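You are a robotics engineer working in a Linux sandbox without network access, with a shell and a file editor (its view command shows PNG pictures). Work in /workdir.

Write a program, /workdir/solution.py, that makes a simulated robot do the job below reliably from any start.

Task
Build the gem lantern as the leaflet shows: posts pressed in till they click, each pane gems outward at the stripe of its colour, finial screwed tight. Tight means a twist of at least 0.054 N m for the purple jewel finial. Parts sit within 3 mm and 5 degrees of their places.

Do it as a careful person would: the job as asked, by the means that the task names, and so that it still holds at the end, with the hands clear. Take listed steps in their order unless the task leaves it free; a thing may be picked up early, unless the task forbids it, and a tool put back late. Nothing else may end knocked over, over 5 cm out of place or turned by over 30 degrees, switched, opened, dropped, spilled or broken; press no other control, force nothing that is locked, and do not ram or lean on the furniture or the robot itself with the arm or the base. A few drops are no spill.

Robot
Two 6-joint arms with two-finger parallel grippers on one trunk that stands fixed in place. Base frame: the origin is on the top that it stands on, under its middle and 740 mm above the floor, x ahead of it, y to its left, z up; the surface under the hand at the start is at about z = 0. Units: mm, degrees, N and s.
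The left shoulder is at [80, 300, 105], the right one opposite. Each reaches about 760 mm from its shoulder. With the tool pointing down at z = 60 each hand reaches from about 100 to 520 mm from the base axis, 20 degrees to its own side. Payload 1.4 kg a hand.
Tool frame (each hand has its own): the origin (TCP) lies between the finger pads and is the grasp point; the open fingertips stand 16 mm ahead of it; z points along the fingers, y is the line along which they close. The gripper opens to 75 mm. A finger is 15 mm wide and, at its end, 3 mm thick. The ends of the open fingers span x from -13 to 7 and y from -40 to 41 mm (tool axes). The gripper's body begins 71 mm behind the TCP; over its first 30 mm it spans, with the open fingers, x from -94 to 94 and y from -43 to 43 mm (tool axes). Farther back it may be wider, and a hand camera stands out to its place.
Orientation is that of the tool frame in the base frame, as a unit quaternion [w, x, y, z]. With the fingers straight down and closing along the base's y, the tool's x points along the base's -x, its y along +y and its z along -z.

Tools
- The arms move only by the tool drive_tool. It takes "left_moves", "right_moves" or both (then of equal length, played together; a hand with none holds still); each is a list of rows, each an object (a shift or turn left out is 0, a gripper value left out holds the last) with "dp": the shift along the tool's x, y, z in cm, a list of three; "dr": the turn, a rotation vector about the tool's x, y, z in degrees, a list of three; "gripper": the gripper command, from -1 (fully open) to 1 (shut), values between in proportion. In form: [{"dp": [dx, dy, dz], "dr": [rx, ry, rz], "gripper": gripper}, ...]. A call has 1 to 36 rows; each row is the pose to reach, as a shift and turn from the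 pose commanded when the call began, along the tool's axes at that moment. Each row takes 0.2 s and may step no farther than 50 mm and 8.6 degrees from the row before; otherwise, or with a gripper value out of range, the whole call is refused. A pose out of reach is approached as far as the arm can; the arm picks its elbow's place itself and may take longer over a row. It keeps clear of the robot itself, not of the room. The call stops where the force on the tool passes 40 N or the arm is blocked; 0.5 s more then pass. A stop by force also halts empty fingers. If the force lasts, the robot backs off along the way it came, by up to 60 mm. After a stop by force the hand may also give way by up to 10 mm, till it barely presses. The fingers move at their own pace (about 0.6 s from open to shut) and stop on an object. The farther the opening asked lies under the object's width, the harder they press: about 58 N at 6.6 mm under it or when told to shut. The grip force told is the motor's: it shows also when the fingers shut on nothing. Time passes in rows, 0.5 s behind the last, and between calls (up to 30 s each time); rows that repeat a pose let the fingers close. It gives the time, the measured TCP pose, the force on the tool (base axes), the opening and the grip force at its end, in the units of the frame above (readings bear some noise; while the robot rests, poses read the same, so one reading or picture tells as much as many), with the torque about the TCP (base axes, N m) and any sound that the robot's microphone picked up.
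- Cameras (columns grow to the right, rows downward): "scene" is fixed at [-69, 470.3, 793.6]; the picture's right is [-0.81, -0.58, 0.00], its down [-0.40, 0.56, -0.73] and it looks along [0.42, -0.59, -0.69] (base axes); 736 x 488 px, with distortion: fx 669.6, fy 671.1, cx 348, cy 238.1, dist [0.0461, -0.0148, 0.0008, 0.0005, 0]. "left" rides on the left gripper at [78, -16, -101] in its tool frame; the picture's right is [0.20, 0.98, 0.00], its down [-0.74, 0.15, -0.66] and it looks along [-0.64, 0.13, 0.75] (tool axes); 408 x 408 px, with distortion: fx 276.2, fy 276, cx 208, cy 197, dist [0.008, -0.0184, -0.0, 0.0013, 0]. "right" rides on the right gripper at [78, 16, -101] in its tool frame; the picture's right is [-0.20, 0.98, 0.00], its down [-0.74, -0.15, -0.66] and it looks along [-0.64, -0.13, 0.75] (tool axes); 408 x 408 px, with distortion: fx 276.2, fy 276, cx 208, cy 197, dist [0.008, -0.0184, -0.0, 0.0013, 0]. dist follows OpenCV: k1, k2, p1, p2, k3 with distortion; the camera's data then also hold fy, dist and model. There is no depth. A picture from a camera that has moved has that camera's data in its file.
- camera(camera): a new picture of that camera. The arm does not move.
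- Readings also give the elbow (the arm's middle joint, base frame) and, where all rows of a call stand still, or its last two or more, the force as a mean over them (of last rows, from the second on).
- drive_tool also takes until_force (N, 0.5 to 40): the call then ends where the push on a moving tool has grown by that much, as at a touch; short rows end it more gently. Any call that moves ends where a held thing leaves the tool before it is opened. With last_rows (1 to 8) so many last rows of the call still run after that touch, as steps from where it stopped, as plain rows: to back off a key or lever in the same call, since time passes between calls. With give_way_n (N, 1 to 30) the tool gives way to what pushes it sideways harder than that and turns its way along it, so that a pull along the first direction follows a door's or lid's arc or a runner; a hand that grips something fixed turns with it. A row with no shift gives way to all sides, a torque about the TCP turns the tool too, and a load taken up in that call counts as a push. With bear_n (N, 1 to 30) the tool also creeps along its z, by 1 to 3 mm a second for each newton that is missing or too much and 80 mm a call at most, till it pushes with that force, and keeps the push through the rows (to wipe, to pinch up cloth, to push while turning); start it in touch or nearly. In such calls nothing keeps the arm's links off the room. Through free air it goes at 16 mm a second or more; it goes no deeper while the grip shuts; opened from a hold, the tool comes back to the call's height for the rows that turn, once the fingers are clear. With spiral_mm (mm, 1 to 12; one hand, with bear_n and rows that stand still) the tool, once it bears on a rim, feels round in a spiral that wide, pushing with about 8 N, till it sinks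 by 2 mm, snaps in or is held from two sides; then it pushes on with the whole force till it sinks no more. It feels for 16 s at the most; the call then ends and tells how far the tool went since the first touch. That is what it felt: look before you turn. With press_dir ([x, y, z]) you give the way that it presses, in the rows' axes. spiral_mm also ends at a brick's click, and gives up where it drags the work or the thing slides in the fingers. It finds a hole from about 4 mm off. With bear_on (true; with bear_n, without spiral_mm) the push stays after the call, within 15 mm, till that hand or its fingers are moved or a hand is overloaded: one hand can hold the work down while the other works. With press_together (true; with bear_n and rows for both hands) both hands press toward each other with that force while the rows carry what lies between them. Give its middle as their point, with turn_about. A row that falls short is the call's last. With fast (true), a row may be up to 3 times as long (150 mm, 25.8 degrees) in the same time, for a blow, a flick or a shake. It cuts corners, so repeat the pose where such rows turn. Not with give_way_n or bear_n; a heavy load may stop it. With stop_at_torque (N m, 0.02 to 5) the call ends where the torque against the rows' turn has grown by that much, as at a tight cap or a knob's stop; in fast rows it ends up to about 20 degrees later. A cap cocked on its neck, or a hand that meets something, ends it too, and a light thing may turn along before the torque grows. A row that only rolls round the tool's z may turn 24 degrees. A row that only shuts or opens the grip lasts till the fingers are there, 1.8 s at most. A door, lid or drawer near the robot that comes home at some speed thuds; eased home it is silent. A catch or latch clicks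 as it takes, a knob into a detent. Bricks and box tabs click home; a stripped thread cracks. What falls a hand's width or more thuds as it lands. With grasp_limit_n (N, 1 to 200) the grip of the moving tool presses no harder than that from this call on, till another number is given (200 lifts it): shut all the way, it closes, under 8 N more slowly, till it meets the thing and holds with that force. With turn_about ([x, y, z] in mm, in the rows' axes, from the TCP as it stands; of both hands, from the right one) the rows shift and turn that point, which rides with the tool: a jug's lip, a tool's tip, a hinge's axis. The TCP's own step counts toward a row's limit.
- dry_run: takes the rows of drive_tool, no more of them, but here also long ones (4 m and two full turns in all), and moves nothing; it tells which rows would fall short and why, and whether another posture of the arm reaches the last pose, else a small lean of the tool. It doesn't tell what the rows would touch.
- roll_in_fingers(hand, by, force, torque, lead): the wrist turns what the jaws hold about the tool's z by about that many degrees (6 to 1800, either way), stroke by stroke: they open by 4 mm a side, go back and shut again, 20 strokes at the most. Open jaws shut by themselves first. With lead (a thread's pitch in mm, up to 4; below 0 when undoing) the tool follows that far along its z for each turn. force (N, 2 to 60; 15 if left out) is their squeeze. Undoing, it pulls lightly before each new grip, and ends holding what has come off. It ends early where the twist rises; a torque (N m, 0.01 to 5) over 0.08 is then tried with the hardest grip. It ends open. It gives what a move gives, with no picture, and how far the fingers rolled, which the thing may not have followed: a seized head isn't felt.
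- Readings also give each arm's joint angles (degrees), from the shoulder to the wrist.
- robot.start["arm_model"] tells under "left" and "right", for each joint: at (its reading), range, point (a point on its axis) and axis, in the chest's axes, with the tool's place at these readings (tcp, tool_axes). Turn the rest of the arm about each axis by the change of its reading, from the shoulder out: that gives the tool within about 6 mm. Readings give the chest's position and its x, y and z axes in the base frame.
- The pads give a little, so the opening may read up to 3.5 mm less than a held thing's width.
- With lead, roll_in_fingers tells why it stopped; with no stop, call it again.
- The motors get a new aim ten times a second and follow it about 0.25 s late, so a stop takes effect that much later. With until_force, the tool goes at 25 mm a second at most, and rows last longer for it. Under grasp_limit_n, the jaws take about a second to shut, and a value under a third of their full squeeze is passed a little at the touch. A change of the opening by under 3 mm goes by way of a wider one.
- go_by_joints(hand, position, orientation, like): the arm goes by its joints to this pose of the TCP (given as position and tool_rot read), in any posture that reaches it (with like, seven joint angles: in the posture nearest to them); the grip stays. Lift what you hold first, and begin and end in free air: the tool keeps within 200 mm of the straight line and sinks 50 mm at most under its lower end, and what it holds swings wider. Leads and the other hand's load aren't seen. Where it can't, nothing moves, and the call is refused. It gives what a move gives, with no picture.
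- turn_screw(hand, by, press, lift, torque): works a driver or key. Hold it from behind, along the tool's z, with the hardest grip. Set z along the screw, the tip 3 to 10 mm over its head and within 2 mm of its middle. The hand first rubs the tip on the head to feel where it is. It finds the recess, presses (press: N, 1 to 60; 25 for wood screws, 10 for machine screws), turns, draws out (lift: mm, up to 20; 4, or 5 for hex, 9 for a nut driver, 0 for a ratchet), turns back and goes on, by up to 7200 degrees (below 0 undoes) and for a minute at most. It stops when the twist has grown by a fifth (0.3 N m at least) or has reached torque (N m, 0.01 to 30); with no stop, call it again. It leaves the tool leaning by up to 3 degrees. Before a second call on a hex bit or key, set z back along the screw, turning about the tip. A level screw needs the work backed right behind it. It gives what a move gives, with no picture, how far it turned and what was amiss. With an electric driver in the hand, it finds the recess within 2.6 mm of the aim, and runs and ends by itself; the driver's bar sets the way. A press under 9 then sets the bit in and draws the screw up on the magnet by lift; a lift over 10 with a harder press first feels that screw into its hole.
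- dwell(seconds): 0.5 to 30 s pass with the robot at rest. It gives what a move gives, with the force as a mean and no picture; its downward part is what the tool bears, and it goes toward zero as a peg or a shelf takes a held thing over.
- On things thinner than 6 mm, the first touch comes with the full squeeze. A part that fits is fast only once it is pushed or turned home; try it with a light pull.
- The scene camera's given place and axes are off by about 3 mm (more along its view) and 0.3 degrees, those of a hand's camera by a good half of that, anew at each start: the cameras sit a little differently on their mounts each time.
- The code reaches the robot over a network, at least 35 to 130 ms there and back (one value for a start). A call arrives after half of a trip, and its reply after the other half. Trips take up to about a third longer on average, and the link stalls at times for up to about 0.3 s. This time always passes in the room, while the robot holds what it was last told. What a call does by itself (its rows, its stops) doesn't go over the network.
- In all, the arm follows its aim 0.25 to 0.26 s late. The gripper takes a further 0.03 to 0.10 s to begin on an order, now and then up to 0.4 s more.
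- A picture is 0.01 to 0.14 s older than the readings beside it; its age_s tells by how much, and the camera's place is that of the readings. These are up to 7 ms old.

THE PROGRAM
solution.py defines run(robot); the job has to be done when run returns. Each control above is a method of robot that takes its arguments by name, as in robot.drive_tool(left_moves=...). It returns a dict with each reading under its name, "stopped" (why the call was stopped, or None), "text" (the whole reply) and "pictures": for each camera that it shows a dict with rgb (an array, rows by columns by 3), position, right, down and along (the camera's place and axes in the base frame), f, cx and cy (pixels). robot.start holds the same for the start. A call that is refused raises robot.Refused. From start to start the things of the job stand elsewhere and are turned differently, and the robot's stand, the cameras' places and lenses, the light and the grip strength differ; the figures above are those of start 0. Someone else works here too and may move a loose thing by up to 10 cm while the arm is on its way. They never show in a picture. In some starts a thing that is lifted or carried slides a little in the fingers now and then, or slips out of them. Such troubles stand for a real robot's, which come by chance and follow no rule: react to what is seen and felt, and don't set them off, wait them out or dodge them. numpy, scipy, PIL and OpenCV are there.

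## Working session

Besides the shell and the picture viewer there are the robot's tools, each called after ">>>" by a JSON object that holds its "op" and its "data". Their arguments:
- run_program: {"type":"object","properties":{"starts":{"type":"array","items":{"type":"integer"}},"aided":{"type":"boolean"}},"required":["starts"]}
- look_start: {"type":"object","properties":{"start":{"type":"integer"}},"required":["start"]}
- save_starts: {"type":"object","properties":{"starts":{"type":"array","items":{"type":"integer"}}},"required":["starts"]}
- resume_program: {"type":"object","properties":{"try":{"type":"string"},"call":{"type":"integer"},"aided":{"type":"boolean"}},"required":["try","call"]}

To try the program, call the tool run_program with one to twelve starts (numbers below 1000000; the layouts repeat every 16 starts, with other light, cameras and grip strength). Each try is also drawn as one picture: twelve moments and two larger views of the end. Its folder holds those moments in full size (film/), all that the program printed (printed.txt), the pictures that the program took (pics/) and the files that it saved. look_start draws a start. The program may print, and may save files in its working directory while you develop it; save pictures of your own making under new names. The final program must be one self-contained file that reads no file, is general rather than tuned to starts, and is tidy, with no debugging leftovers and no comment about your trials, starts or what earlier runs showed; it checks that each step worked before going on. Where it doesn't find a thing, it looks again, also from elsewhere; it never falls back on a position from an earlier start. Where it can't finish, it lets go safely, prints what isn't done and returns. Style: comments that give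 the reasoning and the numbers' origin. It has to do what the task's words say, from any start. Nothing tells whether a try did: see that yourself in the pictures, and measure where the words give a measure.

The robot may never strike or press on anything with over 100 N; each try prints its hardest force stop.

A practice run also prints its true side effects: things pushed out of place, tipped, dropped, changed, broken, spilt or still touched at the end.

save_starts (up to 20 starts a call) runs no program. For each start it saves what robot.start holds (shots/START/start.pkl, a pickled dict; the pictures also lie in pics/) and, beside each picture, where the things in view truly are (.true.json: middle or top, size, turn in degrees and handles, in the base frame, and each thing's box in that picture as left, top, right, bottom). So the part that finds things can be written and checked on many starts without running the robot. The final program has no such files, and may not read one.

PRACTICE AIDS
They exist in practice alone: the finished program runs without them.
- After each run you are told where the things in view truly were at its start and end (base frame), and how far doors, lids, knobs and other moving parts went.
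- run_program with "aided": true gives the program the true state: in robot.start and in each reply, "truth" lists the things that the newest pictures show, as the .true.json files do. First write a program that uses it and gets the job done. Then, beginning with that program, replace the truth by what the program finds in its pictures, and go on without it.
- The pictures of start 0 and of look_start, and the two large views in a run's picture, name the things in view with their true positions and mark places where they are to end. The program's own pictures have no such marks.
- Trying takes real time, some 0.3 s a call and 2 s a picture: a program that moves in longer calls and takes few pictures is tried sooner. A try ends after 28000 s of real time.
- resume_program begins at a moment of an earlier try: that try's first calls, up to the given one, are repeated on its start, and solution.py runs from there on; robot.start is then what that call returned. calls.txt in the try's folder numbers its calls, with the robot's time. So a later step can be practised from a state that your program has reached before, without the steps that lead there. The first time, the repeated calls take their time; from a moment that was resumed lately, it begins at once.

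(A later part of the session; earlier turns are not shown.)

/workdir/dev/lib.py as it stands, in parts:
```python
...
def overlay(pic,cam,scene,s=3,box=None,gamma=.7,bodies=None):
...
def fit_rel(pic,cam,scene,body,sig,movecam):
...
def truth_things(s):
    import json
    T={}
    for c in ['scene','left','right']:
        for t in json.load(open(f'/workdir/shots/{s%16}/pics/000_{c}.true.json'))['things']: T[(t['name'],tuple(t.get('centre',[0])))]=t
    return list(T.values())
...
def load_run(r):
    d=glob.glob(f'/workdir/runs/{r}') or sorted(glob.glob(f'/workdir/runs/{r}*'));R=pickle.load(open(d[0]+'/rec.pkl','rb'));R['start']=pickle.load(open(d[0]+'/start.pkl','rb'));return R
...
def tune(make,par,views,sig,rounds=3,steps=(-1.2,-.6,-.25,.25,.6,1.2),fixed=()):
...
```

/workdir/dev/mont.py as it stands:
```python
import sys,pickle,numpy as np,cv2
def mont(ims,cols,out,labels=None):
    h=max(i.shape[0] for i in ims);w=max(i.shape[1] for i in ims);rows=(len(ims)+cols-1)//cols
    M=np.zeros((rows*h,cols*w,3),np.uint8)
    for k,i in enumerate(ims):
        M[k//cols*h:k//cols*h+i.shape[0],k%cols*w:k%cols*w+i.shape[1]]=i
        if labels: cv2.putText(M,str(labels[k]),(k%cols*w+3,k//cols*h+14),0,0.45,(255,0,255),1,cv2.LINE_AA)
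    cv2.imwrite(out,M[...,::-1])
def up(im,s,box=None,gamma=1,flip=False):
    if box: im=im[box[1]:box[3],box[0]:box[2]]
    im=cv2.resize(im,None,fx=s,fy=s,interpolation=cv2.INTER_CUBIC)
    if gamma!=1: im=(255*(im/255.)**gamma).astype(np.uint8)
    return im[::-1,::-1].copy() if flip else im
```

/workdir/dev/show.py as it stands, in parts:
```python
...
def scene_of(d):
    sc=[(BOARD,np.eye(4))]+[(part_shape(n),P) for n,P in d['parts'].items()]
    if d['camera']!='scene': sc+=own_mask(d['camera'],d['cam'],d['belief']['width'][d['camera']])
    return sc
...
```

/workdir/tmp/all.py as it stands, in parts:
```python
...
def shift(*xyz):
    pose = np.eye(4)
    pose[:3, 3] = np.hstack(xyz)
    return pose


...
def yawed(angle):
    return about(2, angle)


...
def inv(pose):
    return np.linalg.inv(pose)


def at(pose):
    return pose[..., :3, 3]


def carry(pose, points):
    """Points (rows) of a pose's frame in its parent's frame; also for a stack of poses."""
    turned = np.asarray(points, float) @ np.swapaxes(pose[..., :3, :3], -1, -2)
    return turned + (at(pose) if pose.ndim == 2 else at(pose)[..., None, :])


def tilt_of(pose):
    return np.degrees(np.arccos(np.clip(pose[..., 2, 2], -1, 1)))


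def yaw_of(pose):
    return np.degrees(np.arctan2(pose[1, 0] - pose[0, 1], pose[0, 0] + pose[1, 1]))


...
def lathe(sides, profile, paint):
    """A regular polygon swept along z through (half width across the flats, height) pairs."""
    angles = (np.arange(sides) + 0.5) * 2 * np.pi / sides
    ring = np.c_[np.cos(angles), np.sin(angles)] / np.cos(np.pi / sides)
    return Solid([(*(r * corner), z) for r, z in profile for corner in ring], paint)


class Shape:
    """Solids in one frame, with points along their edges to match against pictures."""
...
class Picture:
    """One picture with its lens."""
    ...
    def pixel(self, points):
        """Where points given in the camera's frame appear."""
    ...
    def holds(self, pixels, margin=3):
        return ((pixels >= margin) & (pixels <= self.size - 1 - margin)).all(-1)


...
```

```bash
cd /workdir; cat dev/lib.py dev/show.py; ls runs; ls runs/013_start5 | head -30; cat runs/012_start5/out.txt | tail -80
```

```text
import glob,pickle,sys
exec(compile(''.join(open(f).read() for f in sorted(glob.glob('/workdir/src/*.py'))).replace('self.count = len(keep)','self.count = len(keep); self.kept = keep'),'/workdir/tmp/all.py','exec'))
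open('/workdir/tmp/all.py','w').write(''.join(open(f).read() for f in sorted(glob.glob('/workdir/src/*.py'))))
from mont import mont,up
np.set_printoptions(precision=2,suppress=True,linewidth=170)
def overlay(pic,cam,scene,s=3,box=None,gamma=.7,bodies=None):
    im=up(pic.rgb,s,None,gamma).copy()
    for b,(sh,_) in enumerate(scene):
        if PAINTS[sh.solids[0].paint]=='robot' or (bodies is not None and b not in bodies): continue
        e=Edges(pic,cam,scene,b)
        if not e.count: continue
        e.search(5);ok=e._kernel(np.zeros(6),0.9).max(-1)>.2
        for p,o in zip(e.pixel,ok):
            cv2.circle(im,tuple(np.round(((p+.5)*s-.5)*8).astype(int).tolist()),max(6,int(2.5*s)),(0,255,255) if o else (255,0,0),-1,cv2.LINE_AA,3)
    if box is not None:
        box=[int(max(0,b*s)) for b in box];im=im[box[1]:box[3],box[0]:box[2]]
    return im[::-1,::-1].copy() if pic.camera!='scene' else im
def fit_rel(pic,cam,scene,body,sig,movecam):
    "independent fit; moves the camera (movecam) or the body"
    sh,pose=scene[body];c=carry(pose,sh.middle)
    if movecam:
        J=np.eye(6);d=c-at(cam);J[:3,3:]=np.radians(np.cross(np.eye(3),d).T);S=J@np.diag(np.square(sig))@J.T
    else: S=np.diag(np.square(sig))*1.
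    tot=np.zeros(6);sc=list(scene)
    for it in range(4):
        e=Edges(pic,cam,sc,body)
        if e.count<8: return None,0,None
        m=e.best_move(-tot,S,it==0);tot+=m
        M=shift(m[:3])@pivot(e.centre,turn(m[3:]))
        if movecam: cam=inv(M)@cam
        else: sc[body]=(sh,M@sc[body][1])
    return (cam if movecam else sc[body][1]),e.share(m),e
MOUNT0={h:np.array([[SIDE[h]*0.2034,-0.7385,-0.6428,77.6],[0.9791,SIDE[h]*0.1534,SIDE[h]*0.1335,-SIDE[h]*16.2],[0,-0.6565,0.7543,-100.6],[0,0,0,1]]) for h in HANDS}
def truth_things(s):
    import json
    T={}
    for c in ['scene','left','right']:
        for t in json.load(open(f'/workdir/shots/{s%16}/pics/000_{c}.true.json'))['things']: T[(t['name'],tuple(t.get('centre',[0])))]=t
    return list(T.values())
def static_scene(s):
    O=[t for t in truth_things(s) if 'plinth' in t['name']][0]['centre'];B=shift(O[0],O[1],0)
    sc=[(BOARD,B)]+[(POST,B@shift(RACK_X,y,RACK_TOP)) for y in RACK_Y]
    sc+=[(pane_shape(c),B@shift(HOLDER_X,y,BOARD_TOP)@yawed(180)@about(1,2.)) for c,y in zip(('blue','yellow','green','red'),HOLDER_Y)]
    for t in truth_things(s):
        for k,sh,h in (('candle',CANDLE,57),('roof',ROOF,62),('finial',FINIAL,32)):
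            if k in t['name']: sc.append((sh,shift(t['centre'])@yawed(t['yaw'])@shift(0,0,-h/2)))
    return sc
def own_mask(h,cam,w=75):
    T=cam@inv(MOUNT0[h]);return [(FINGER_MASK[s],T@shift(0,s*w/2,0)) for s in(-1,1)]+[(PALM_MASK,T)]
def edge_report(views,body,R=3.5,minn=15,filt=None):
    "views: (pic,cam,scene); prints for each model edge where the pictures put it"
    acc={}
    for p,cam,sc in views:
        b=body(sc) if callable(body) else body
        if b is None: continue
        sh,pose=sc[b];e=Edges(p,cam,sc,b)
        if not e.count: continue
        e.search(8)
        for i,k in enumerate(e.kept): acc.setdefault(sh.line[k],[]).append((e.rate[i,:3]@pose[:3,:3],e.offset[i],e.strength[i]))
    for ln in sorted(acc):
        v=acc[ln]
        if len(v)<minn: continue
        mid=sh.point[sh.line==ln].mean(0);d=sh.along[ln]
        if filt and not filt(sh.solid[ln],mid,d): continue
        A,O,S=map(np.array,zip(*v));a=unit(np.cross(d,np.eye(3)[np.argmin(abs(d))]));b=np.cross(d,a)
        g=np.arange(-R,R+.01,.2);G=np.array([x*a+y*b for x in g for y in g])
        sc=np.array([np.log1p((S*np.exp(-.5*((O-(A@m)[:,None])/.6)**2)).max(1)/.08).mean() for m in G])-0.01*norm(G)**2
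        m=G[sc.argmax()];w=np.linalg.eigvalsh(unit(A).T@unit(A)/len(A))
        print(sh.solid[ln],'mid',mid.round(1),'dir',d.round(1),'->',(mid+m).round(1),'n',len(v),'sc %.1f cond %.2f'%(sc.max(),w[1]**.5))
class FakeRobot:
    def __init__(s,start): s.start=start
def load_run(r):
    d=glob.glob(f'/workdir/runs/{r}') or sorted(glob.glob(f'/workdir/runs/{r}*'));R=pickle.load(open(d[0]+'/rec.pkl','rb'));R['start']=pickle.load(open(d[0]+'/start.pkl','rb'));return R
def world_at(R,n):
    d=[d for d in R['pics'] if d['n']<=n][-1];w=World(FakeRobot(R['start']));b=d['belief']
    w.state=b['state'].copy();w.spread=b['spread'].copy();w.stand=b['stand'].copy();w.mount=dict(b['mount']);w.told=dict(b['told']);w.joints=dict(b['joints']);w.width=dict(b['width'])
    for p,q in zip(w.parts,b['parts']): p.__dict__.update({k:([x for x in w.parts if x.name==v[1]][0] if isinstance(v,tuple) and v and v[0]=='part' else v) for k,v in q.items()})
    return w,Picture(d['camera'],d['data'])
def ideal_world(s):
    w=World(FakeRobot(pickle.load(open(f'/workdir/shots/{s}/start.pkl','rb'))));T=truth_things(s)
    O=[t for t in T if 'plinth' in t['name']][0]['centre'];w.stand=shift(-O[0],-O[1],0)
    w.put(w.plinth,shift(0,0,33),[.1]*6)
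    for p,y in zip(w.posts,RACK_Y): w.put(p,shift(RACK_X,y,RACK_TOP),[.1]*6)
    for c,y in zip(("blue", "yellow", "green", "red"), HOLDER_Y): w.put(w.panes[c],shift(HOLDER_X, y, BOARD_TOP) @ yawed(180)@about(1,2.),[.1]*6)
    t=[t for t in T if 'gem lantern leaflet' in t['name']]
    w.put(w.leaflet,w.stand@shift(t[0]['centre'][:2],0)@yawed(t[0]['yaw']+90)@shift(-96,0,0) if t else shift(215,20,0),[.1]*6)
    return w
def tune(make,par,views,sig,rounds=3,steps=(-1.2,-.6,-.25,.25,.6,1.2),fixed=()):
    "views: (pic,cam,scene) with the body first"
    def score(par):
        sh=make(**par);t=0
        for p,cam,sc in views:
            e=Edges(p,cam,[(sh,sc[0][1])]+sc[1:],0)
            if e.count: e.search(3);t+=(e.score(np.zeros(6),.6)-1.2*e.vote.sum())
        return t
    for r in range(rounds):
        sh=make(**par);shs=[]
        for p,cam,sc in views:
            sc[0]=(sh,sc[0][1]);P,s,e=fit_rel(p,cam,sc,0,sig,False);shs.append(round(s,2))
            if P is not None: sc[0]=(sh,P)
        best=score(par);print(shs,round(best))
        for k in par:
            if k in fixed: continue
            c=[(score({**par,k:par[k]+d}),par[k]+d) for d in steps]+[(best,par[k])]
            best,par[k]=max(c)
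        print({k:round(v,2) for k,v in par.items()})
    return par
"""show.py RUN n1 n2 ... [s=scale] [c=cols] [p=part (crop)] [r=radius px] [raw]"""
from lib import *
def part_shape(n):
    return pane_shape(n.split()[0]) if 'pane' in n else globals()[n.split()[0].upper()]
def scene_of(d):
    sc=[(BOARD,np.eye(4))]+[(part_shape(n),P) for n,P in d['parts'].items()]
    if d['camera']!='scene': sc+=own_mask(d['camera'],d['cam'],d['belief']['width'][d['camera']])
    return sc
if __name__=='__main__':
    o=dict(a.split('=') for a in sys.argv[2:] if '=' in a);ims=[];lab=[]
    for r in sys.argv[1].split(','):
        R=load_run(r);ns=[int(a) for a in sys.argv[2:] if a.lstrip('-').isdigit()]
        for a in sys.argv[2:]:
            if ':' in a: ns+=list(range(int(a.split(':')[0]),int(a.split(':')[1])+1))
        ns=[R['pics'][n]['n'] if n<0 else n for n in ns]
        for d in R['pics']:
            if ns and d['n'] not in ns: continue
            p=Picture(d['camera'],d['data']);s=float(o.get('s',1.5));box=None
            if 'p' in o:
                n=[n for n in d['parts'] if o['p'] in n]
                if not n: continue
                pt=part_shape(n[0]).middle if 'z' not in o else np.array([0,0,float(o['z'])])
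                c=p.pixel(carry(inv(d['cam'])@d['parts'][n[0]],pt));rr=float(o.get('r',80));c=np.clip(c,rr,p.size-rr);box=[c[0]-rr,c[1]-rr,c[0]+rr,c[1]+rr]
            elif d['camera']=='scene': s*=408/488
            ims.append(overlay(p,d['cam'],[] if 'raw' in sys.argv else scene_of(d),s,box,float(o.get('g',.7))));lab.append(f"{r[-7:]} {d['n']} {d['camera']}")
    mont(ims,int(o.get('c',3)),'/workdir/tmp/a.png',lab)
002_start0
003_start0
004_start13
004_start5
004_start7
005_start1
006_start11
007_start11
008_start5
009_start5
010_start5
011_start5
012_start5
013_start5
all.py
calls.txt
film
film.png
out.txt
pics
printed.txt
rec.pkl
solution.py
start.pkl
       board 0.77  dcam [ 0.9 -0.3  0.4]
       green pane 1.00 [  95.6 -190.     9. ] r[ -1.5   0.  179.9] sd[0.1 0.3 0.1 0.1 0.1 0.1] dcam [ 0.   0.  -0.3]
186 R install>pick>settle>line 3  t323 [ 404.5 -139.2   83.1] F [ 0.6 -0.1  0.5] w 15.8 g0  
187 R install>pick>grip 6 {'grasp_limit_n': 200} t325 [ 405.  -139.2   82.7] F [0.4 0.3 1. ] w 3.4 g54  
188 R install>pick>bring 11  t328 [ 406.  -139.7  115.2] F [-0.4 -0.1 -1.5] w 3.4 g53  
189 R install>seat_pane>hover>travel>follow 19  t332 [306.1  -6.1 219.5] F [-0.8 -1.6 -1.5] w 3.4 g54  
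190 PIC right install>seat_pane>hover>look
       plinth 0.68 [ 0.3  0.1 33. ] r[ 0.  0. -0.] sd[0. 0. 0. 0. 0. 0.] dcam [ 0.3 -0.5 -0.1]
       board 0.95  dcam [ 0.2 -0.4  0. ]
       green pane 0.90 [  1.7 -45.1 142.8] r[ -0.4 -12.2 -90.5] sd[0.7 0.2 1.  0.1 0.8 0.4] dcam [ 0.  -0.1 -0. ]
191 PIC scene install>seat_pane>hover>look
       board 0.89  dcam [ 0.5  0.4 -0.2]
192 R install>seat_pane>settle>line 4  t334 [299.1  -7.  216.6] F [ 0.5  0.2 -0.3] w 3.4 g54  
193 R install>seat_pane>settle>line 3  t335 [300.3  -7.  218.5] F [ 0.2  0.  -0.6] w 3.4 g54  
194 R install>seat_pane>settle>line 3  t336 [300.7  -7.1 218.4] F [-0.6 -0.2 -0.5] w 3.4 g54  
195 R install>seat_pane>settle>line 3  t337 [301.   -6.1 217.4] F [-0.9 -1.4 -1.8] w 3.4 g54  
196 R install>seat_pane>bring 19  t341 [305.5   1.  194.5] F [-0.8 -1.  -0.7] w 3.4 g54  
     in [-1.1 -0.3 84.6] [-0.8 -1.  -0.7]
197 PIC right install>seat_pane>look
       plinth 0.69 [ 0.3  0.1 33. ] r[ 0.  0. -0.] sd[0. 0. 0. 0. 0. 0.] dcam [-0.6 -0.3  0.3]
       board 0.95  dcam [ 1.2 -0.7 -0.1]
       green pane 0.98 [ -0.1 -44.5 117.6] r[  0.3  -7.6 -90. ] sd[0.6 0.2 1.  0.1 0.7 0.4] dcam [-0. -0. -0.]
198 R install>seat_pane>bring 20  t346 [304.1  10.4 111.4] F [ 2.1  1.6 -0. ] w 3.4 g54  
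199 R install>seat_pane>lower>line 4  t347 [304.3  10.  109.1] F [1.5 2.1 0. ] w 3.4 g54  
     lower 1 [ 1.  -1.2 -0.2] [1.5 2.1 0. ]
200 R install>seat_pane>lower>line 4  t349 [304.5  10.  108.6] F [-0.4 -0.5  0.4] w 3.4 g54  
     lower -1 [ 1.  -0.8 -0.7] [-0.4 -0.5  0.4]
201 R install>seat_pane>lower>line 4  t350 [304.6   9.8 107.9] F [ 0.5 -0.2  3.6] w 3.4 g54  
     lower -3 [ 0.9 -0.6 -1.5] [ 0.5 -0.2  3.6]
202 R install>release>grip 3  t351 [305.2   9.8 106.9] F [-0.4 -0.5  0.8] w 16.5 g0  
203 R install>release>line 11  t354 [306.2  11.4 162.4] F [-1.7 -1.9 -1.6] w 16.5 g0  
204 PIC right install>release>look
       plinth 0.69 [ 0.3  0.1 33. ] r[ 0.  0. -0.] sd[0. 0. 0. 0. 0. 0.] dcam [-0.1  0.1 -0. ]
       board 0.94  dcam [ 0.1 -0.1 -0.2]
       green pane 0.94 [  0.4 -44.9  33.4] r[  0.   -0.4 -89.9] sd[0.6 0.3 0.7 0.2 0.6 0.3] dcam [-0.   0.  -0.1]
PLAN red pane [('right', np.float64(1.2), 20)]
205 R install>pick>travel>follow 19  t359 [ 400.8 -269.9  135.6] F [-0.4  0.3 -0.2] w 16.5 g0  
206 PIC right install>pick>look
       plinth 1.00 [ 0.3  0.1 33. ] r[ 0.  0. -0.] sd[0. 0. 0. 0. 0. 0.] dcam [-0.4  0.1 -0.1]
       board 0.95  dcam [0.4 0.8 0.3]
       red pane 0.65 [  95.4 -309.7    9. ] r[  -1.    -0.  -179.7] sd[0.2 0.4 0.1 0.1 0.2 0.2] dcam [ 0.   0.  -0.1]
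207 R install>pick>line 3  t360 [ 404.3 -268.7  135.9] F [-2.1  0.2 -0.8] w 16.5 g0  
208 R install>pick>line 11  t363 [ 401.8 -267.4   81.7] F [-0.5 -0.5  0.5] w 16.5 g0  
209 PIC right install>pick>look
       plinth 0.85 [ 0.3  0.1 33. ] r[ 0.  0. -0.] sd[0. 0. 0. 0. 0. 0.] dcam [ 0.1 -0.3  0.1]
       board 0.61  dcam [-0.1  0.3 -0.2]
       red pane 0.63 [  95.5 -309.6    9. ] r[  -1.     0.  -179.6] sd[0.2 0.4 0.1 0.1 0.1 0.2] dcam [ 0.1  0.  -0.2]
210 R install>pick>settle>line 3  t364 [ 403.9 -267.2   82.2] F [-0.1  0.   0. ] w 16.5 g0  
211 R install>pick>grip 6 {'grasp_limit_n': 200} t366 [ 402.8 -267.2   82.2] F [-0.2 -0.   0.5] w 3.5 g54  
212 R install>pick>bring 11  t369 [ 404.3 -266.8  115. ] F [-0.4 -0.1 -1.4] w 3.5 g54  
213 R install>seat_pane>hover>travel>follow 21  t374 [258.2  53.3 223.8] F [-0.   0.2  0.2] w 3.5 g54  
214 PIC right install>seat_pane>hover>look
       plinth 0.93 [ 0.3  0.1 33. ] r[ 0.  0. -0.] sd[0. 0. 0. 0. 0. 0.] dcam [-0.2  0.1  0. ]
       board 0.90  dcam [-0.3 -0.3  0.5]
       red pane 0.79 [-45.   -0.8 146.5] r[  -0.2    0.6 -179.4] sd[0.5 0.2 0.9 0.1 0.4 0.3] dcam [-0.  0.  0.]
215 PIC scene install>seat_pane>hover>look
       board 0.87  dcam [-0.  -0.2 -0.2]
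216 R install>seat_pane>settle>line 4  t375 [259.8  47.3 217.3] F [0.9 1.8 0.5] w 3.5 g54  
217 R install>seat_pane>settle>line 3  t376 [259.3  49.3 218.5] F [-0.3 -0.2 -0.8] w 3.5 g54  
218 R install>seat_pane>settle>line 3  t378 [259.7  49.2 219.9] F [-1.1 -1.5 -2.2] w 3.5 g54  
219 R install>seat_pane>settle>line 3  t379 [258.8  48.4 218.6] F [ 0.5  0.6 -0.2] w 3.5 g54  
220 R install>seat_pane>bring 19  t383 [258.7  53.8 193.8] F [1.5 1.7 1.6] w 3.5 g54  
     in [ 0.8  0.9 83.5] [1.5 1.7 1.6]
221 PIC right install>seat_pane>look
       plinth 0.95 [ 0.3  0.1 33. ] r[ 0.  0. -0.] sd[0. 0. 0. 0. 0. 0.] dcam [-0.3 -0.5  0.1]
       board 0.89  dcam [-0.4  0.3  0.3]
       red pane 0.68 [-45.1  -1.  116.5] r[   0.2    0.4 -180. ] sd[0.5 0.2 0.9 0.1 0.4 0.3] dcam [-0.  0.  0.]
222 R install>seat_pane>bring 20  t388 [258.2  54.4 113.8] F [ 0.3 -0.1  0.4] w 3.5 g55  
223 R install>seat_pane>lower>line 4  t389 [257.9  54.1 111.5] F [1.8 1.9 4.1] w 3.5 g54  
     lower 1 [1.3 1.3 1.4] [1.8 2.  4.1]
224 R install>seat_pane>lower>line 4  t390 [257.7  54.1 111. ] F [ 0.2 -0.3  5.8] w 3.5 g54  
     lower -1 [1.4 1.2 0.9] [ 0.2 -0.3  5.8]
225 R install>release>grip 3  t392 [258.6  55.8 110. ] F [ 0.3 -0.5  1.4] w 16.0 g0  
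226 R install>release>line 11  t395 [259.1  55.7 163.3] F [-1.2 -2.3 -1.4] w 16.0 g0  
227 PIC right install>release>look
       plinth 1.00 [ 0.3  0.1 33. ] r[ 0.  0. -0.] sd[0. 0. 0. 0. 0. 0.] dcam [ 0.1 -0.3 -0. ]
       board 0.80  dcam [-0.  -0.1  0.1]
       red pane 0.45 [-44.7   0.1  33. ] r[  0.   0. 180.] sd[0.7 0.7 1.  0.7 0.7 1. ] dcam [0. 0. 0.]
228 L  1  t396 [224.8 394.8 324.2] F [-0.  0.  0.] w 16.6 g0  
CK panes 228
```

```bash
cd /workdir/dev; grep PIC ../runs/013_start5/out.txt; python show.py 013 229:260 s=2 c=4 p=roof r=110
```

```text
230 PIC right look
232 PIC right look
234 PIC right look
236 PIC right pick>look
239 PIC right pick>look
244 PIC right look
246 PIC right 
248 PIC left 
250 PIC left 
252 PIC left 
255 PIC right hover>look
256 PIC scene hover>look
260 PIC right release>look
262 PIC right look
264 PIC right look
266 PIC right look
268 PIC right pick>look
271 PIC right pick>look
275 PIC right look
277 PIC right 
279 PIC left 
281 PIC left 
283 PIC left 
286 PIC right hover>look
287 PIC scene hover>look
291 PIC right release>look
```

View /workdir/tmp/a.png

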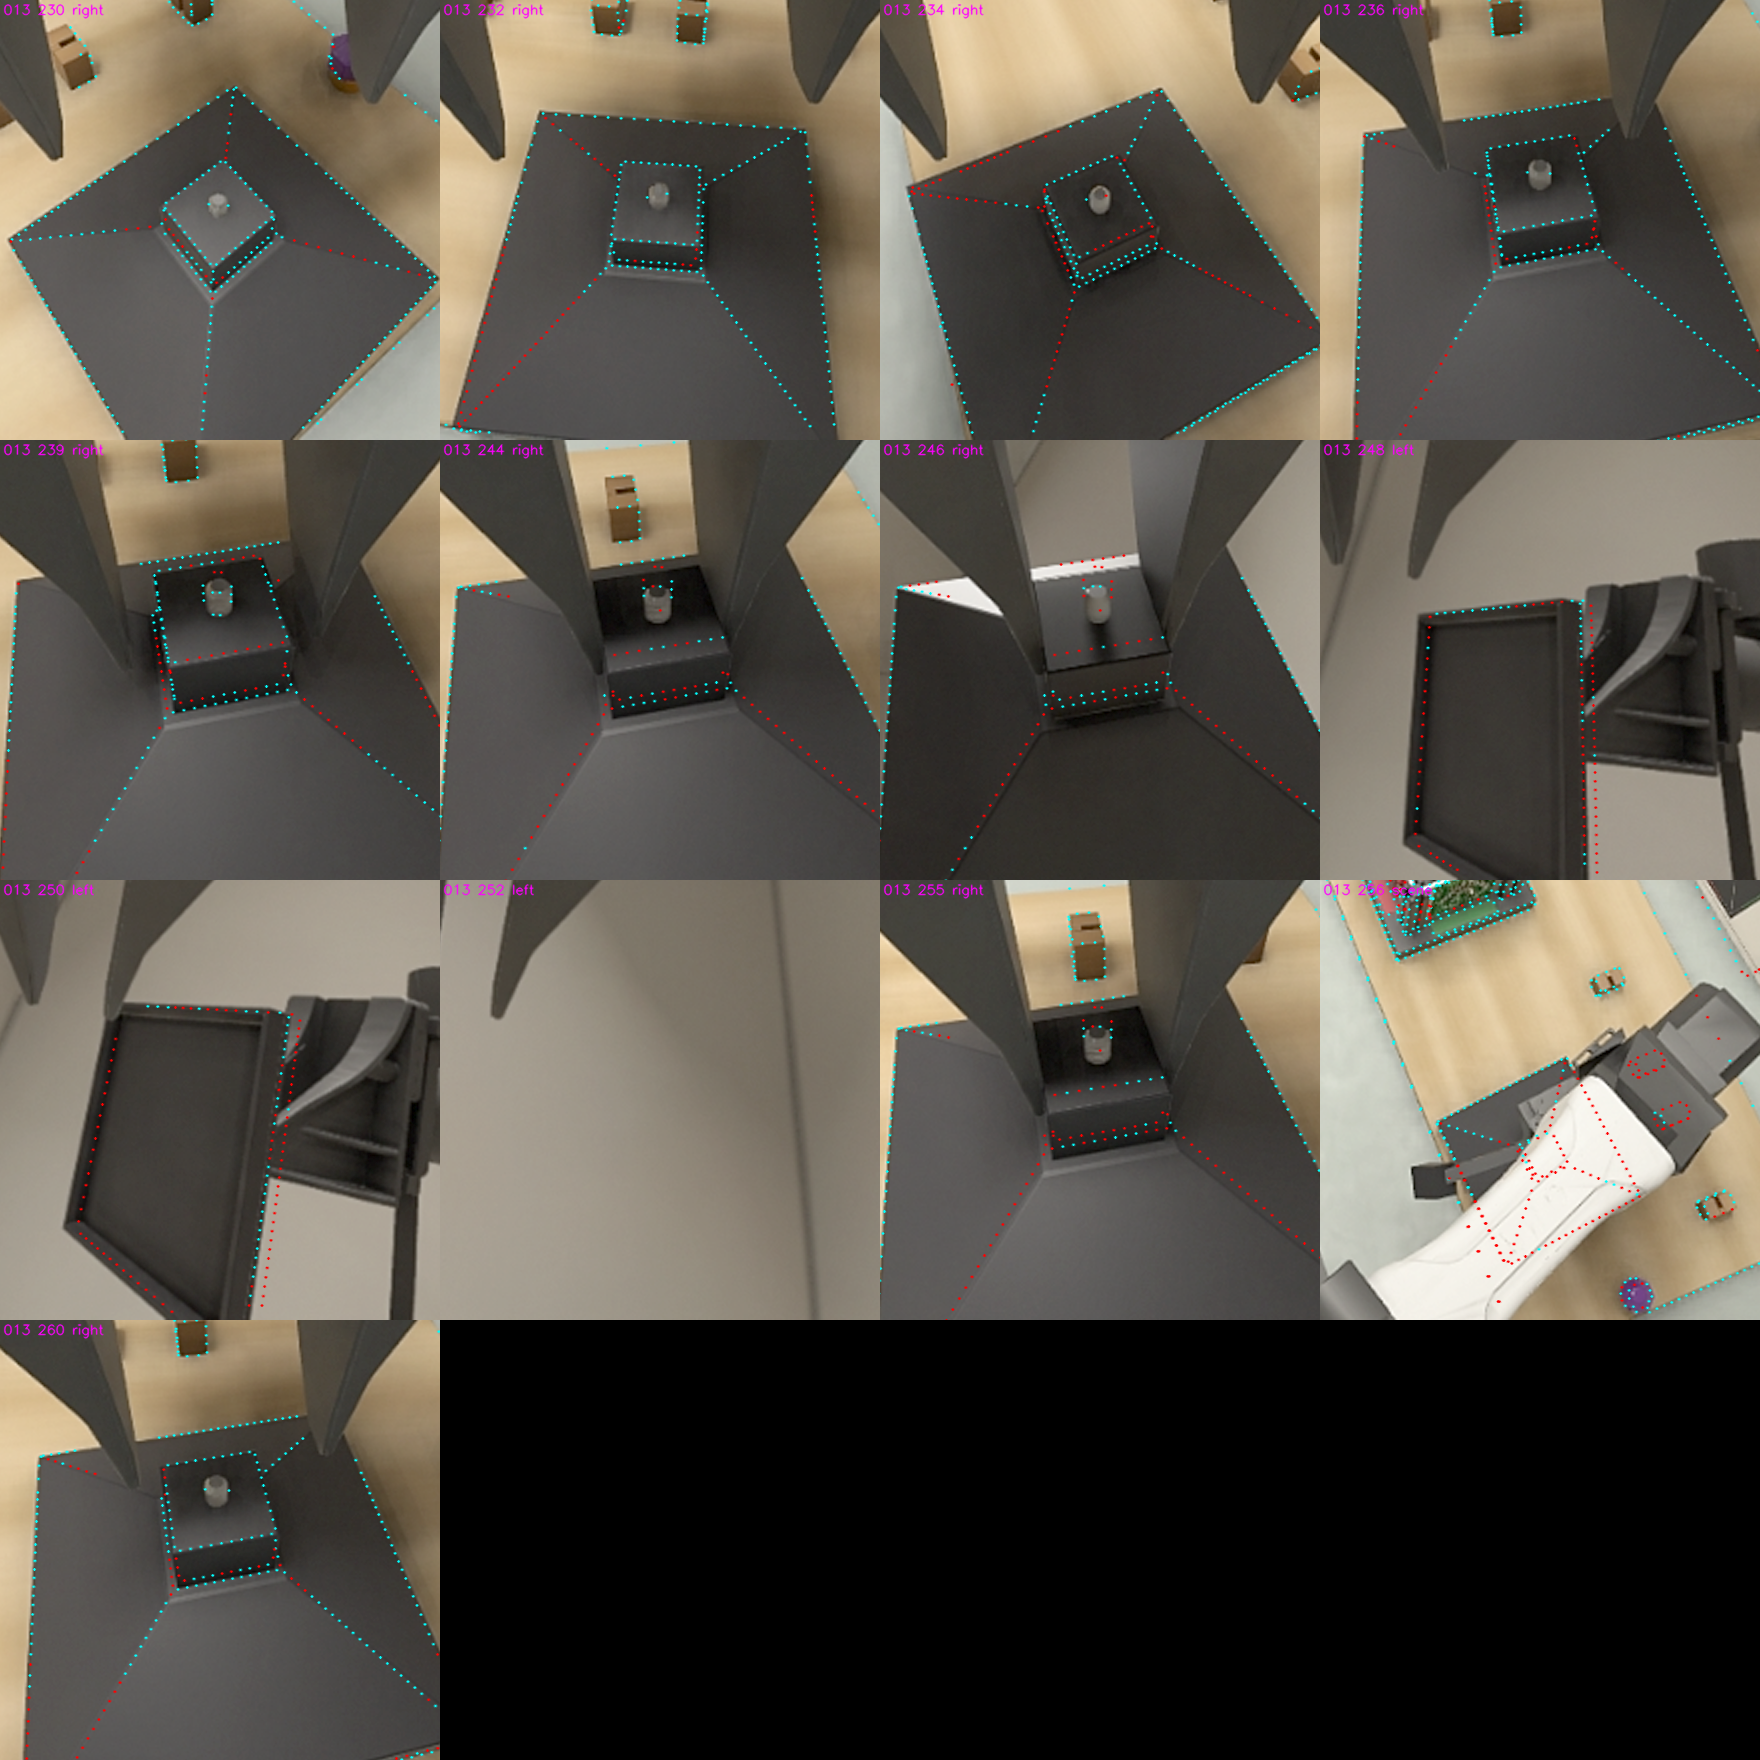

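```bash
cd /workdir/dev; cat > t9.py <<'E'
from lib import *
from show import scene_of
R=load_run('013')
for t in truth_things(5):
    if any(k in t['name'] for k in('roof','finial','candle','blue pane')): print(t)
views=[]
for d in R['pics']:
    if d['n'] in (230,232,234,236,239,244,246,255,260,248,250):
        p=Picture(d['camera'],d['data']);sc=scene_of(d);k=[i for i,(s,_) in enumerate(sc) if len(s.solids)==3 and s.corners.max()>60][0]
        P=sc[k][1]
        if d['n']<240: P=shift(P[0,3],P[1,3],9)@yawed(yaw_of(P))
        sc=[(sc[k][0],P)]+sc[:k]+sc[k+1:];views.append((p,d['cam'],sc));print(d['n'],at(P))
def make(w,h1,wp,h2,wk,h3,rs,h4):
    return Shape([lathe(4,[(w,0),(w,h1),(wp,h2)],'black'),lathe(4,[(wk,h2),(wk,h3)],'black'),lathe(12,[(rs,h3),(rs,h4-1),(rs-1,h4)],'steel')])
par=dict(w=60,h1=9,wp=17,h2=36,wk=14,h3=52,rs=3,h4=62)
for p,cam,sc in views:
    sc[0]=(make(**par),sc[0][1]);P,s,e=fit_rel(p,cam,sc,0,[3,3,3,1,1,1] if p.camera=='left' else [1,1,1,.5,.5,.5],False);sc[0]=(sc[0][0],P)
par=tune(make,par,views,[.7,.7,.7,.3,.3,.3],rounds=5,steps=(-2,-1.2,-.6,-.25,.25,.6,1.2,2),fixed=('w',))
for p,cam,sc in views: print(at(sc[0][1]),tilt_of(sc[0][1]))
ims=[]
for p,cam,sc in views:
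    c=p.pixel(carry(inv(cam)@sc[0][1],[0,0,40]));rr=100;c=np.clip(c,rr,p.size-rr)
    ims.append(overlay(p,cam,sc,2,[c[0]-rr,c[1]-rr,c[0]+rr,c[1]+rr],bodies=[0]))
mont(ims,4,'/workdir/tmp/a.png',['']*len(ims))
E
python t9.py
```

```text
{'name': 'battery candle', 'centre': [300.0, -109.0, 38.0], 'size': [38.0, 38.0, 57.0], 'yaw': 178.0, 'tilt': 0, 'foot_top_z': [9.0, 66.0]}
{'name': 'black lantern roof', 'centre': [277.0, -227.0, 40.0], 'size': [120.0, 120.0, 62.0], 'yaw': 93.0, 'tilt': 0, 'foot_top_z': [9.0, 71.0], 'box': [210, -19, 296, 3]}
{'name': 'purple jewel finial', 'centre': [314.0, -338.0, 25.0], 'size': [26.0, 26.0, 32.0], 'yaw': -116.0, 'tilt': 0, 'foot_top_z': [9.0, 41.0], 'box': [92, -19, 136, -3]}
230 [ -32.37 -272.66    9.  ]
232 [ -32.59 -272.62    9.  ]
234 [ -32.59 -272.54    9.  ]
236 [ -32.79 -272.48    9.  ]
239 [ -32.84 -272.44    9.  ]
244 [ -32.14 -271.68   44.5 ]
246 [-98.35 -81.17 402.28]
248 [-98.71 -81.03 402.21]
250 [-98.71 -81.03 402.21]
255 [ -25.81 -263.09   34.02]
260 [ -34.52 -270.44   12.7 ]
[0.88, 0.81, 0.84, 0.84, 0.81, 0.8, 0.77, 0.74, 0.73, 0.83, 0.86] 508
{'w': 60, 'h1': 9.25, 'wp': 15, 'h2': 34.8, 'wk': 14, 'h3': 52, 'rs': 3, 'h4': 62}
[0.89, 0.83, 0.91, 0.89, 0.89, 0.81, 0.84, 0.83, 0.77, 0.89, 0.94] 567
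{'w': 60, 'h1': 9.25, 'wp': 13.8, 'h2': 34.55, 'wk': 14, 'h3': 52, 'rs': 3, 'h4': 62}
[0.93, 0.84, 0.88, 0.91, 0.94, 0.84, 0.84, 0.84, 0.77, 0.87, 0.92] 596
{'w': 60, 'h1': 9.25, 'wp': 13.8, 'h2': 32.55, 'wk': 14, 'h3': 52, 'rs': 2.75, 'h4': 63.2}
[0.96, 0.88, 0.89, 0.93, 0.97, 0.85, 0.84, 0.87, 0.78, 0.83, 0.94] 653
{'w': 60, 'h1': 9.25, 'wp': 15.0, 'h2': 31.95, 'wk': 13.75, 'h3': 52, 'rs': 2.75, 'h4': 63.2}
[0.95, 0.89, 0.88, 0.93, 0.96, 0.85, 0.85, 0.89, 0.79, 0.83, 0.95] 678
{'w': 60, 'h1': 9.25, 'wp': 15.6, 'h2': 31.95, 'wk': 13.75, 'h3': 52, 'rs': 2.75, 'h4': 63.2}
[ -32.78 -272.3    10.36] 0.2333252240502077
[ -33.   -272.36   11.04] 0.16573775707411062
[ -32.85 -272.3    11.03] 0.22004713068511816
[ -32.96 -272.46   11.03] 0.30499132292360015
[ -33.38 -272.52   11.26] 0.3930570992390375
[ -32.38 -271.62   41.57] 0.08268123917559518
[-97.09 -78.64 401.37] 78.73903451086038
[-93.99 -75.68 400.48] 78.203701448041
[-93.17 -75.7  400.84] 78.54816555562843
[ -26.05 -263.02   31.11] 2.1666237180614814
[ -34.6  -270.11   11.37] 0.1696473640250284
```

View /workdir/tmp/a.png

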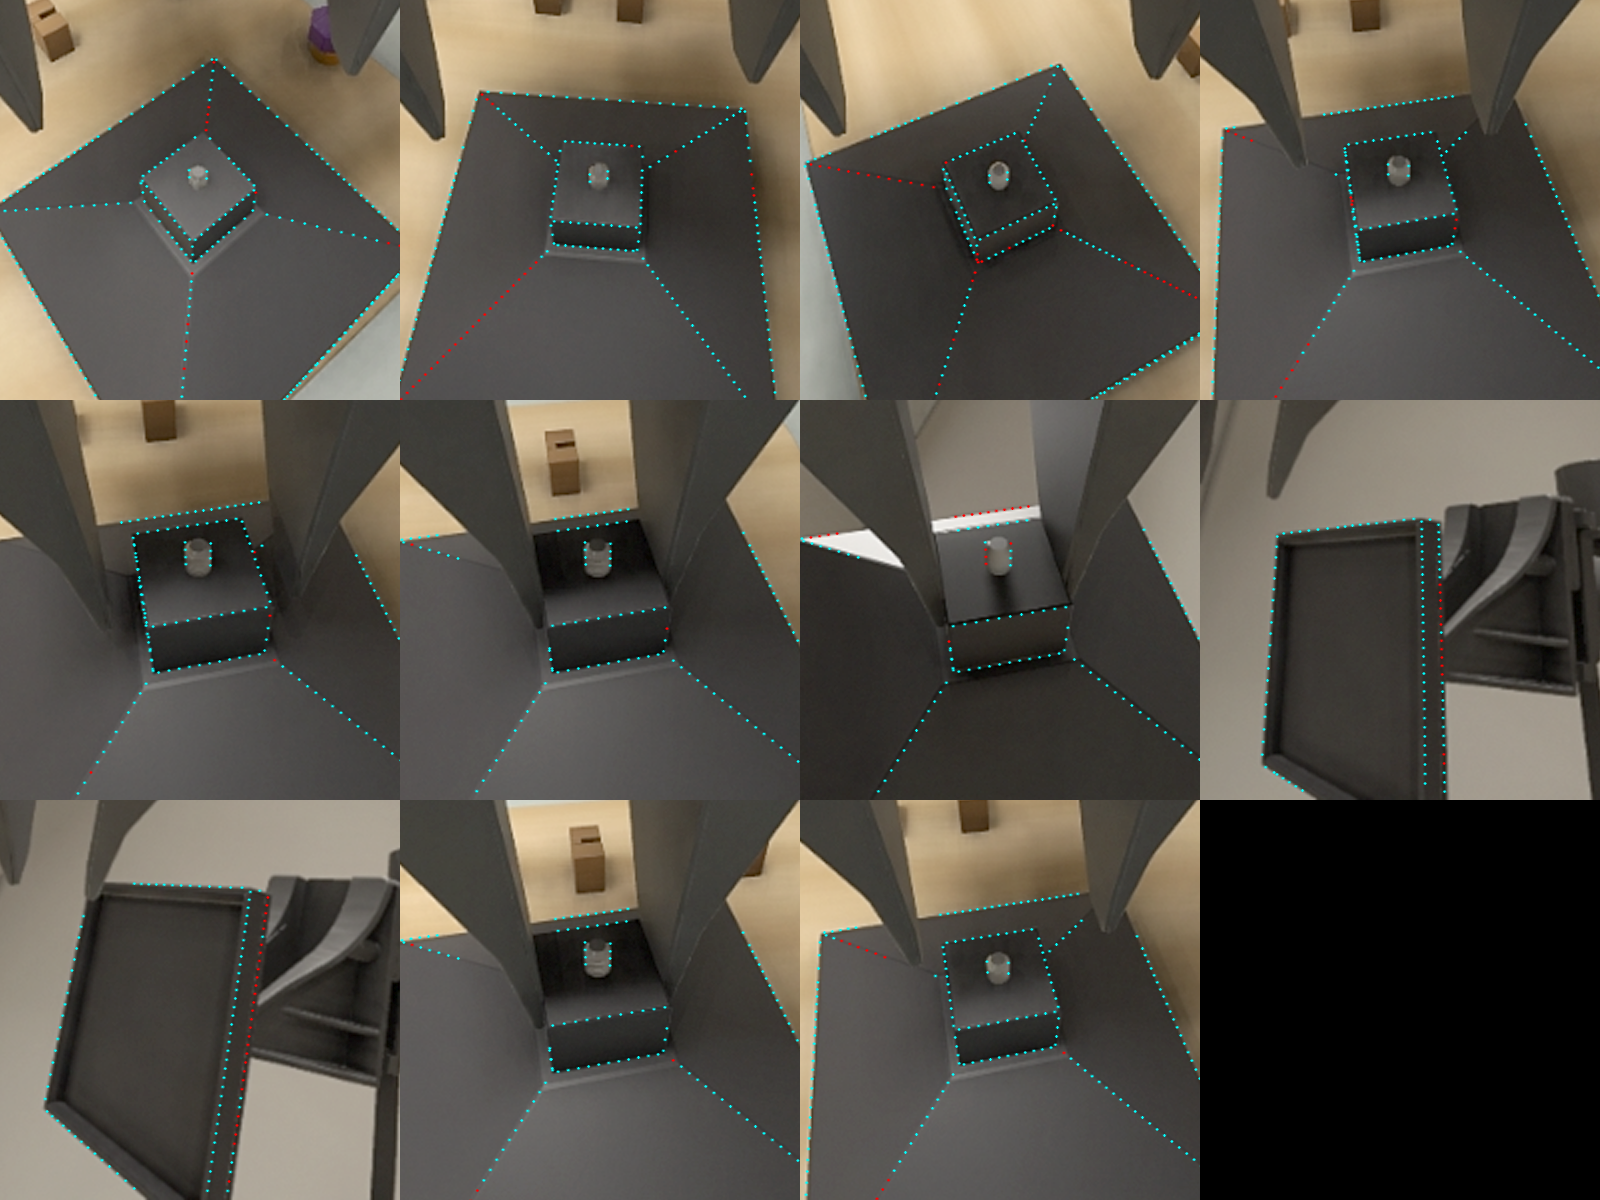

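```bash
cd /workdir/dev; cat > t9.py <<'E'
from lib import *
from show import scene_of
R=load_run('013')
views=[]
for d in R['pics']:
    if d['n'] in (230,232,234,236,239,244,246,255,260,248,250):
        p=Picture(d['camera'],d['data']);sc=scene_of(d);k=[i for i,(s,_) in enumerate(sc) if len(s.solids)==3 and s.corners.max()>60][0]
        P=sc[k][1]
        if d['n']<240: P=shift(P[0,3],P[1,3],9)@yawed(yaw_of(P))
        else: P=P@shift(0,0,-4)
        sc=[(sc[k][0],P)]+sc[:k]+sc[k+1:];views.append((p,d['cam'],sc))
def make(w,h1,wp,h2,wk,h3,rs,h4):
    return Shape([lathe(4,[(w,0),(w,h1),(wp,h2)],'black'),lathe(4,[(wk,h2),(wk,h3)],'black'),lathe(8,[(rs,h3),(rs,h4-1),(rs-1,h4)],'steel')])
par=dict(w=60,h1=11.2,wp=16,h2=34,wk=14,h3=54,rs=3,h4=62)
for p,cam,sc in views:
    sc[0]=(make(**par),sc[0][1]);P,s,e=fit_rel(p,cam,sc,0,[3,3,3,1,1,1] if p.camera=='left' else [1,1,1,.5,.5,.5],False);sc[0]=(sc[0][0],P)
par=tune(make,par,views,[.7,.7,.7,.3,.3,.3],rounds=3,steps=(-.6,-.25,.25,.6),fixed=('w','h4'))
for p,cam,sc in views: print(at(sc[0][1]),tilt_of(sc[0][1]))
ims=[]
for p,cam,sc in views[7:9]:
    for corner in ([60,60,0],[-60,60,0],[60,-60,0],[-60,-60,0]):
        c=p.pixel(carry(inv(cam)@sc[0][1],np.array(corner)*.9));rr=25
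        if not p.holds(c,25): continue
        s=12;im=up(p.rgb,s,None,.45).copy()
        for w,z,col in ((60,0,(0,255,255)),(55,0,(255,0,0)),(55,6,(0,255,0))):
            q=np.array([(a*w,b*w,z) for a,b in ((1,1),(1,-1),(-1,-1),(-1,1),(1,1))]);q=np.vstack([np.linspace(a,b,40) for a,b in zip(q,q[1:])])
            for x in p.pixel(carry(inv(cam)@sc[0][1],q)): cv2.circle(im,tuple(np.round((x+.5)*s).astype(int).tolist()),2,col,-1)
        b=((c-rr)*s).astype(int);ims.append(im[b[1]:b[1]+2*rr*s,b[0]:b[0]+2*rr*s][::-1,::-1].copy())
mont(ims,3,'/workdir/tmp/a.png',['']*len(ims))
E
python t9.py
```

```text
[0.92, 0.86, 0.87, 0.93, 0.94, 0.85, 0.8, 0.91, 0.92, 0.84, 0.92] 730
{'w': 60, 'h1': 11.2, 'wp': 16, 'h2': 34, 'wk': 14, 'h3': 54, 'rs': 3, 'h4': 62}
[0.92, 0.86, 0.88, 0.93, 0.94, 0.85, 0.81, 0.91, 0.92, 0.84, 0.93] 729
{'w': 60, 'h1': 11.2, 'wp': 15.75, 'h2': 34, 'wk': 14, 'h3': 54, 'rs': 3, 'h4': 62}
[0.92, 0.86, 0.88, 0.93, 0.94, 0.85, 0.8, 0.91, 0.92, 0.84, 0.92] 729
{'w': 60, 'h1': 11.2, 'wp': 15.75, 'h2': 34, 'wk': 14, 'h3': 54, 'rs': 3, 'h4': 62}
[ -32.64 -272.45    7.95] 0.1913847684063712
[ -32.89 -272.28    8.7 ] 0.29375096239842335
[ -32.79 -272.24    9.3 ] 0.19067003076025257
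[ -32.73 -272.54    8.73] 0.2771734914319141
[ -33.22 -272.56    9.1 ] 0.441760843430822
[ -32.24 -271.65   39.41] 0.13188802449524925
[-96.05 -77.07 400.93] 78.17861943150523
[-93.64 -75.93 400.47] 78.14098212195704
[-93.31 -75.47 400.75] 78.36145093614718
[ -25.94 -263.03   29.04] 2.0713496987303315
[ -34.37 -270.17    9.11] 0.14696301735227071
```

View /workdir/tmp/a.png

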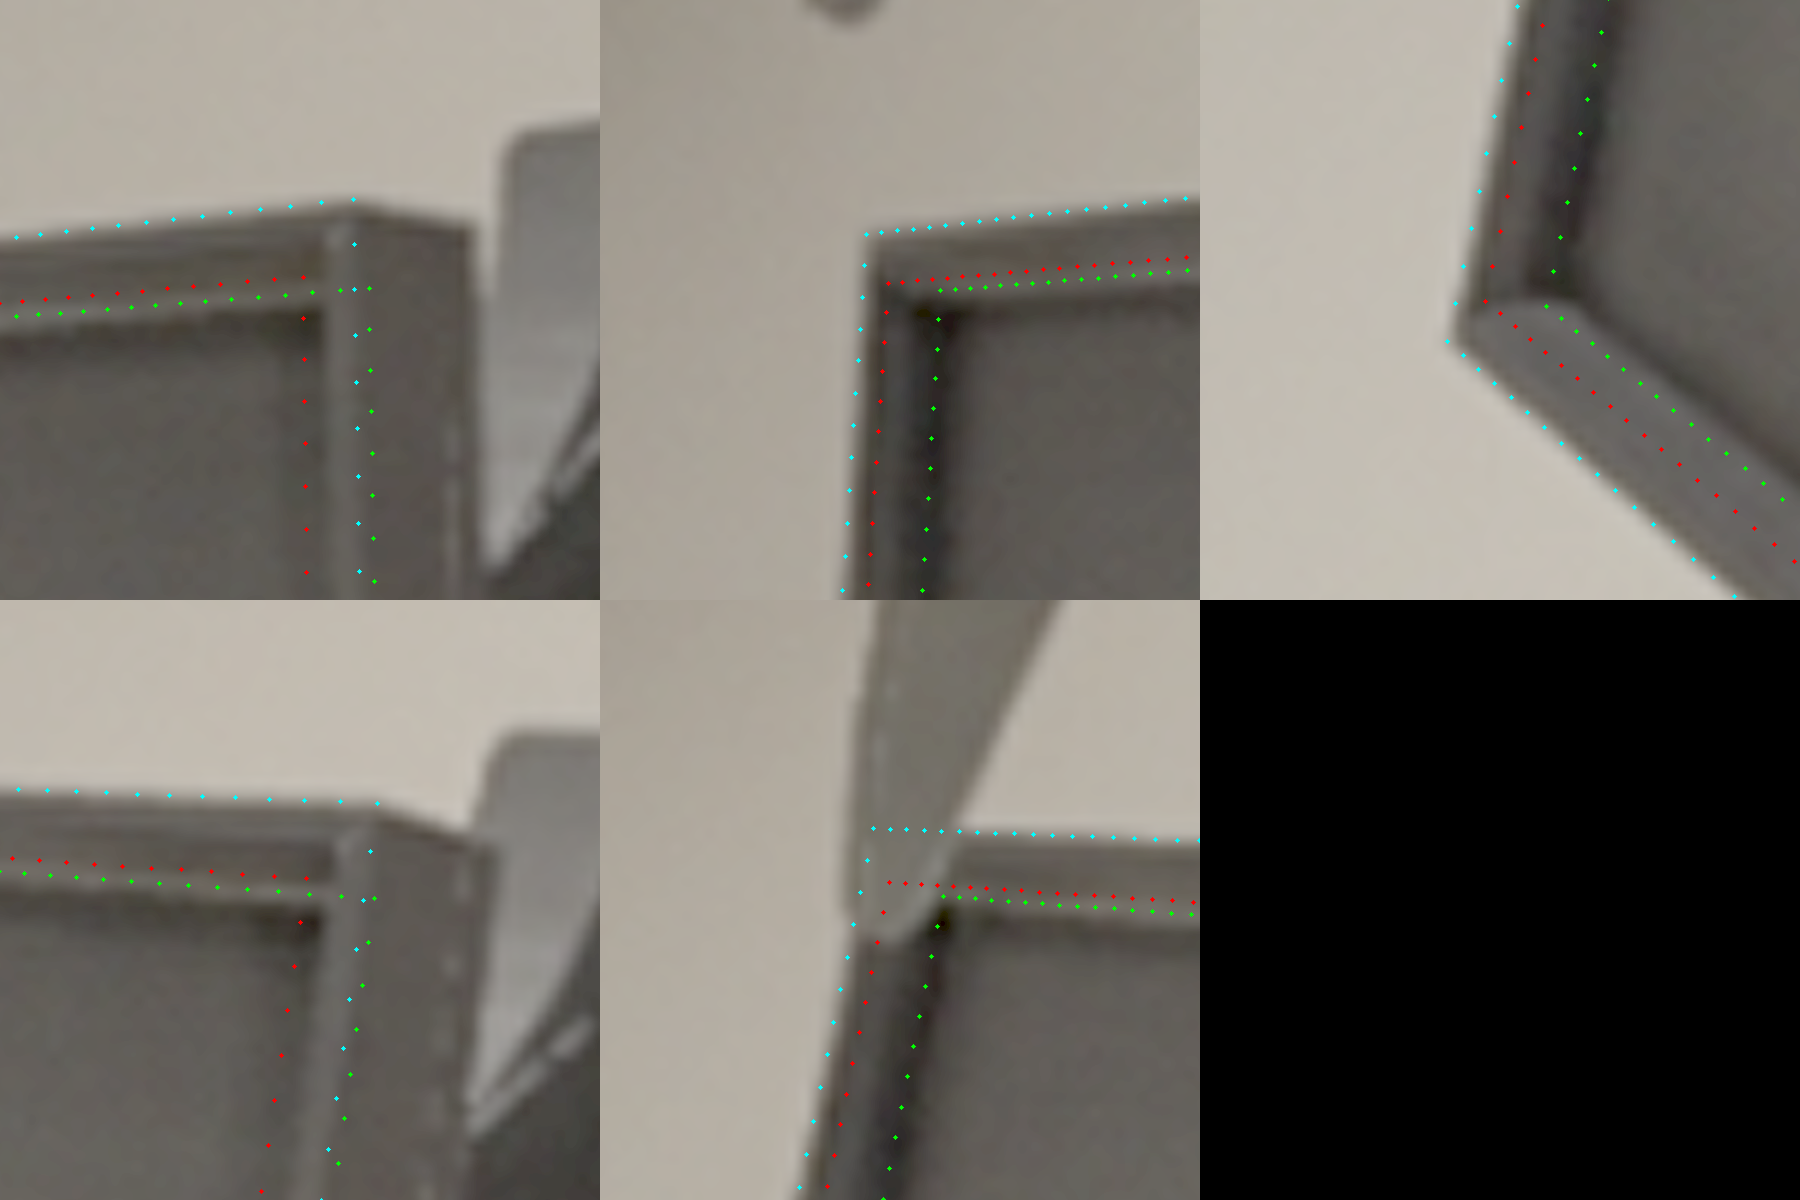

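```bash
cd /workdir/dev; python show.py 013 262 264 266 268 271 275 277 279 281 s=6 c=3 p=finial r=50 raw g=.55
```

```text
(no output)
```

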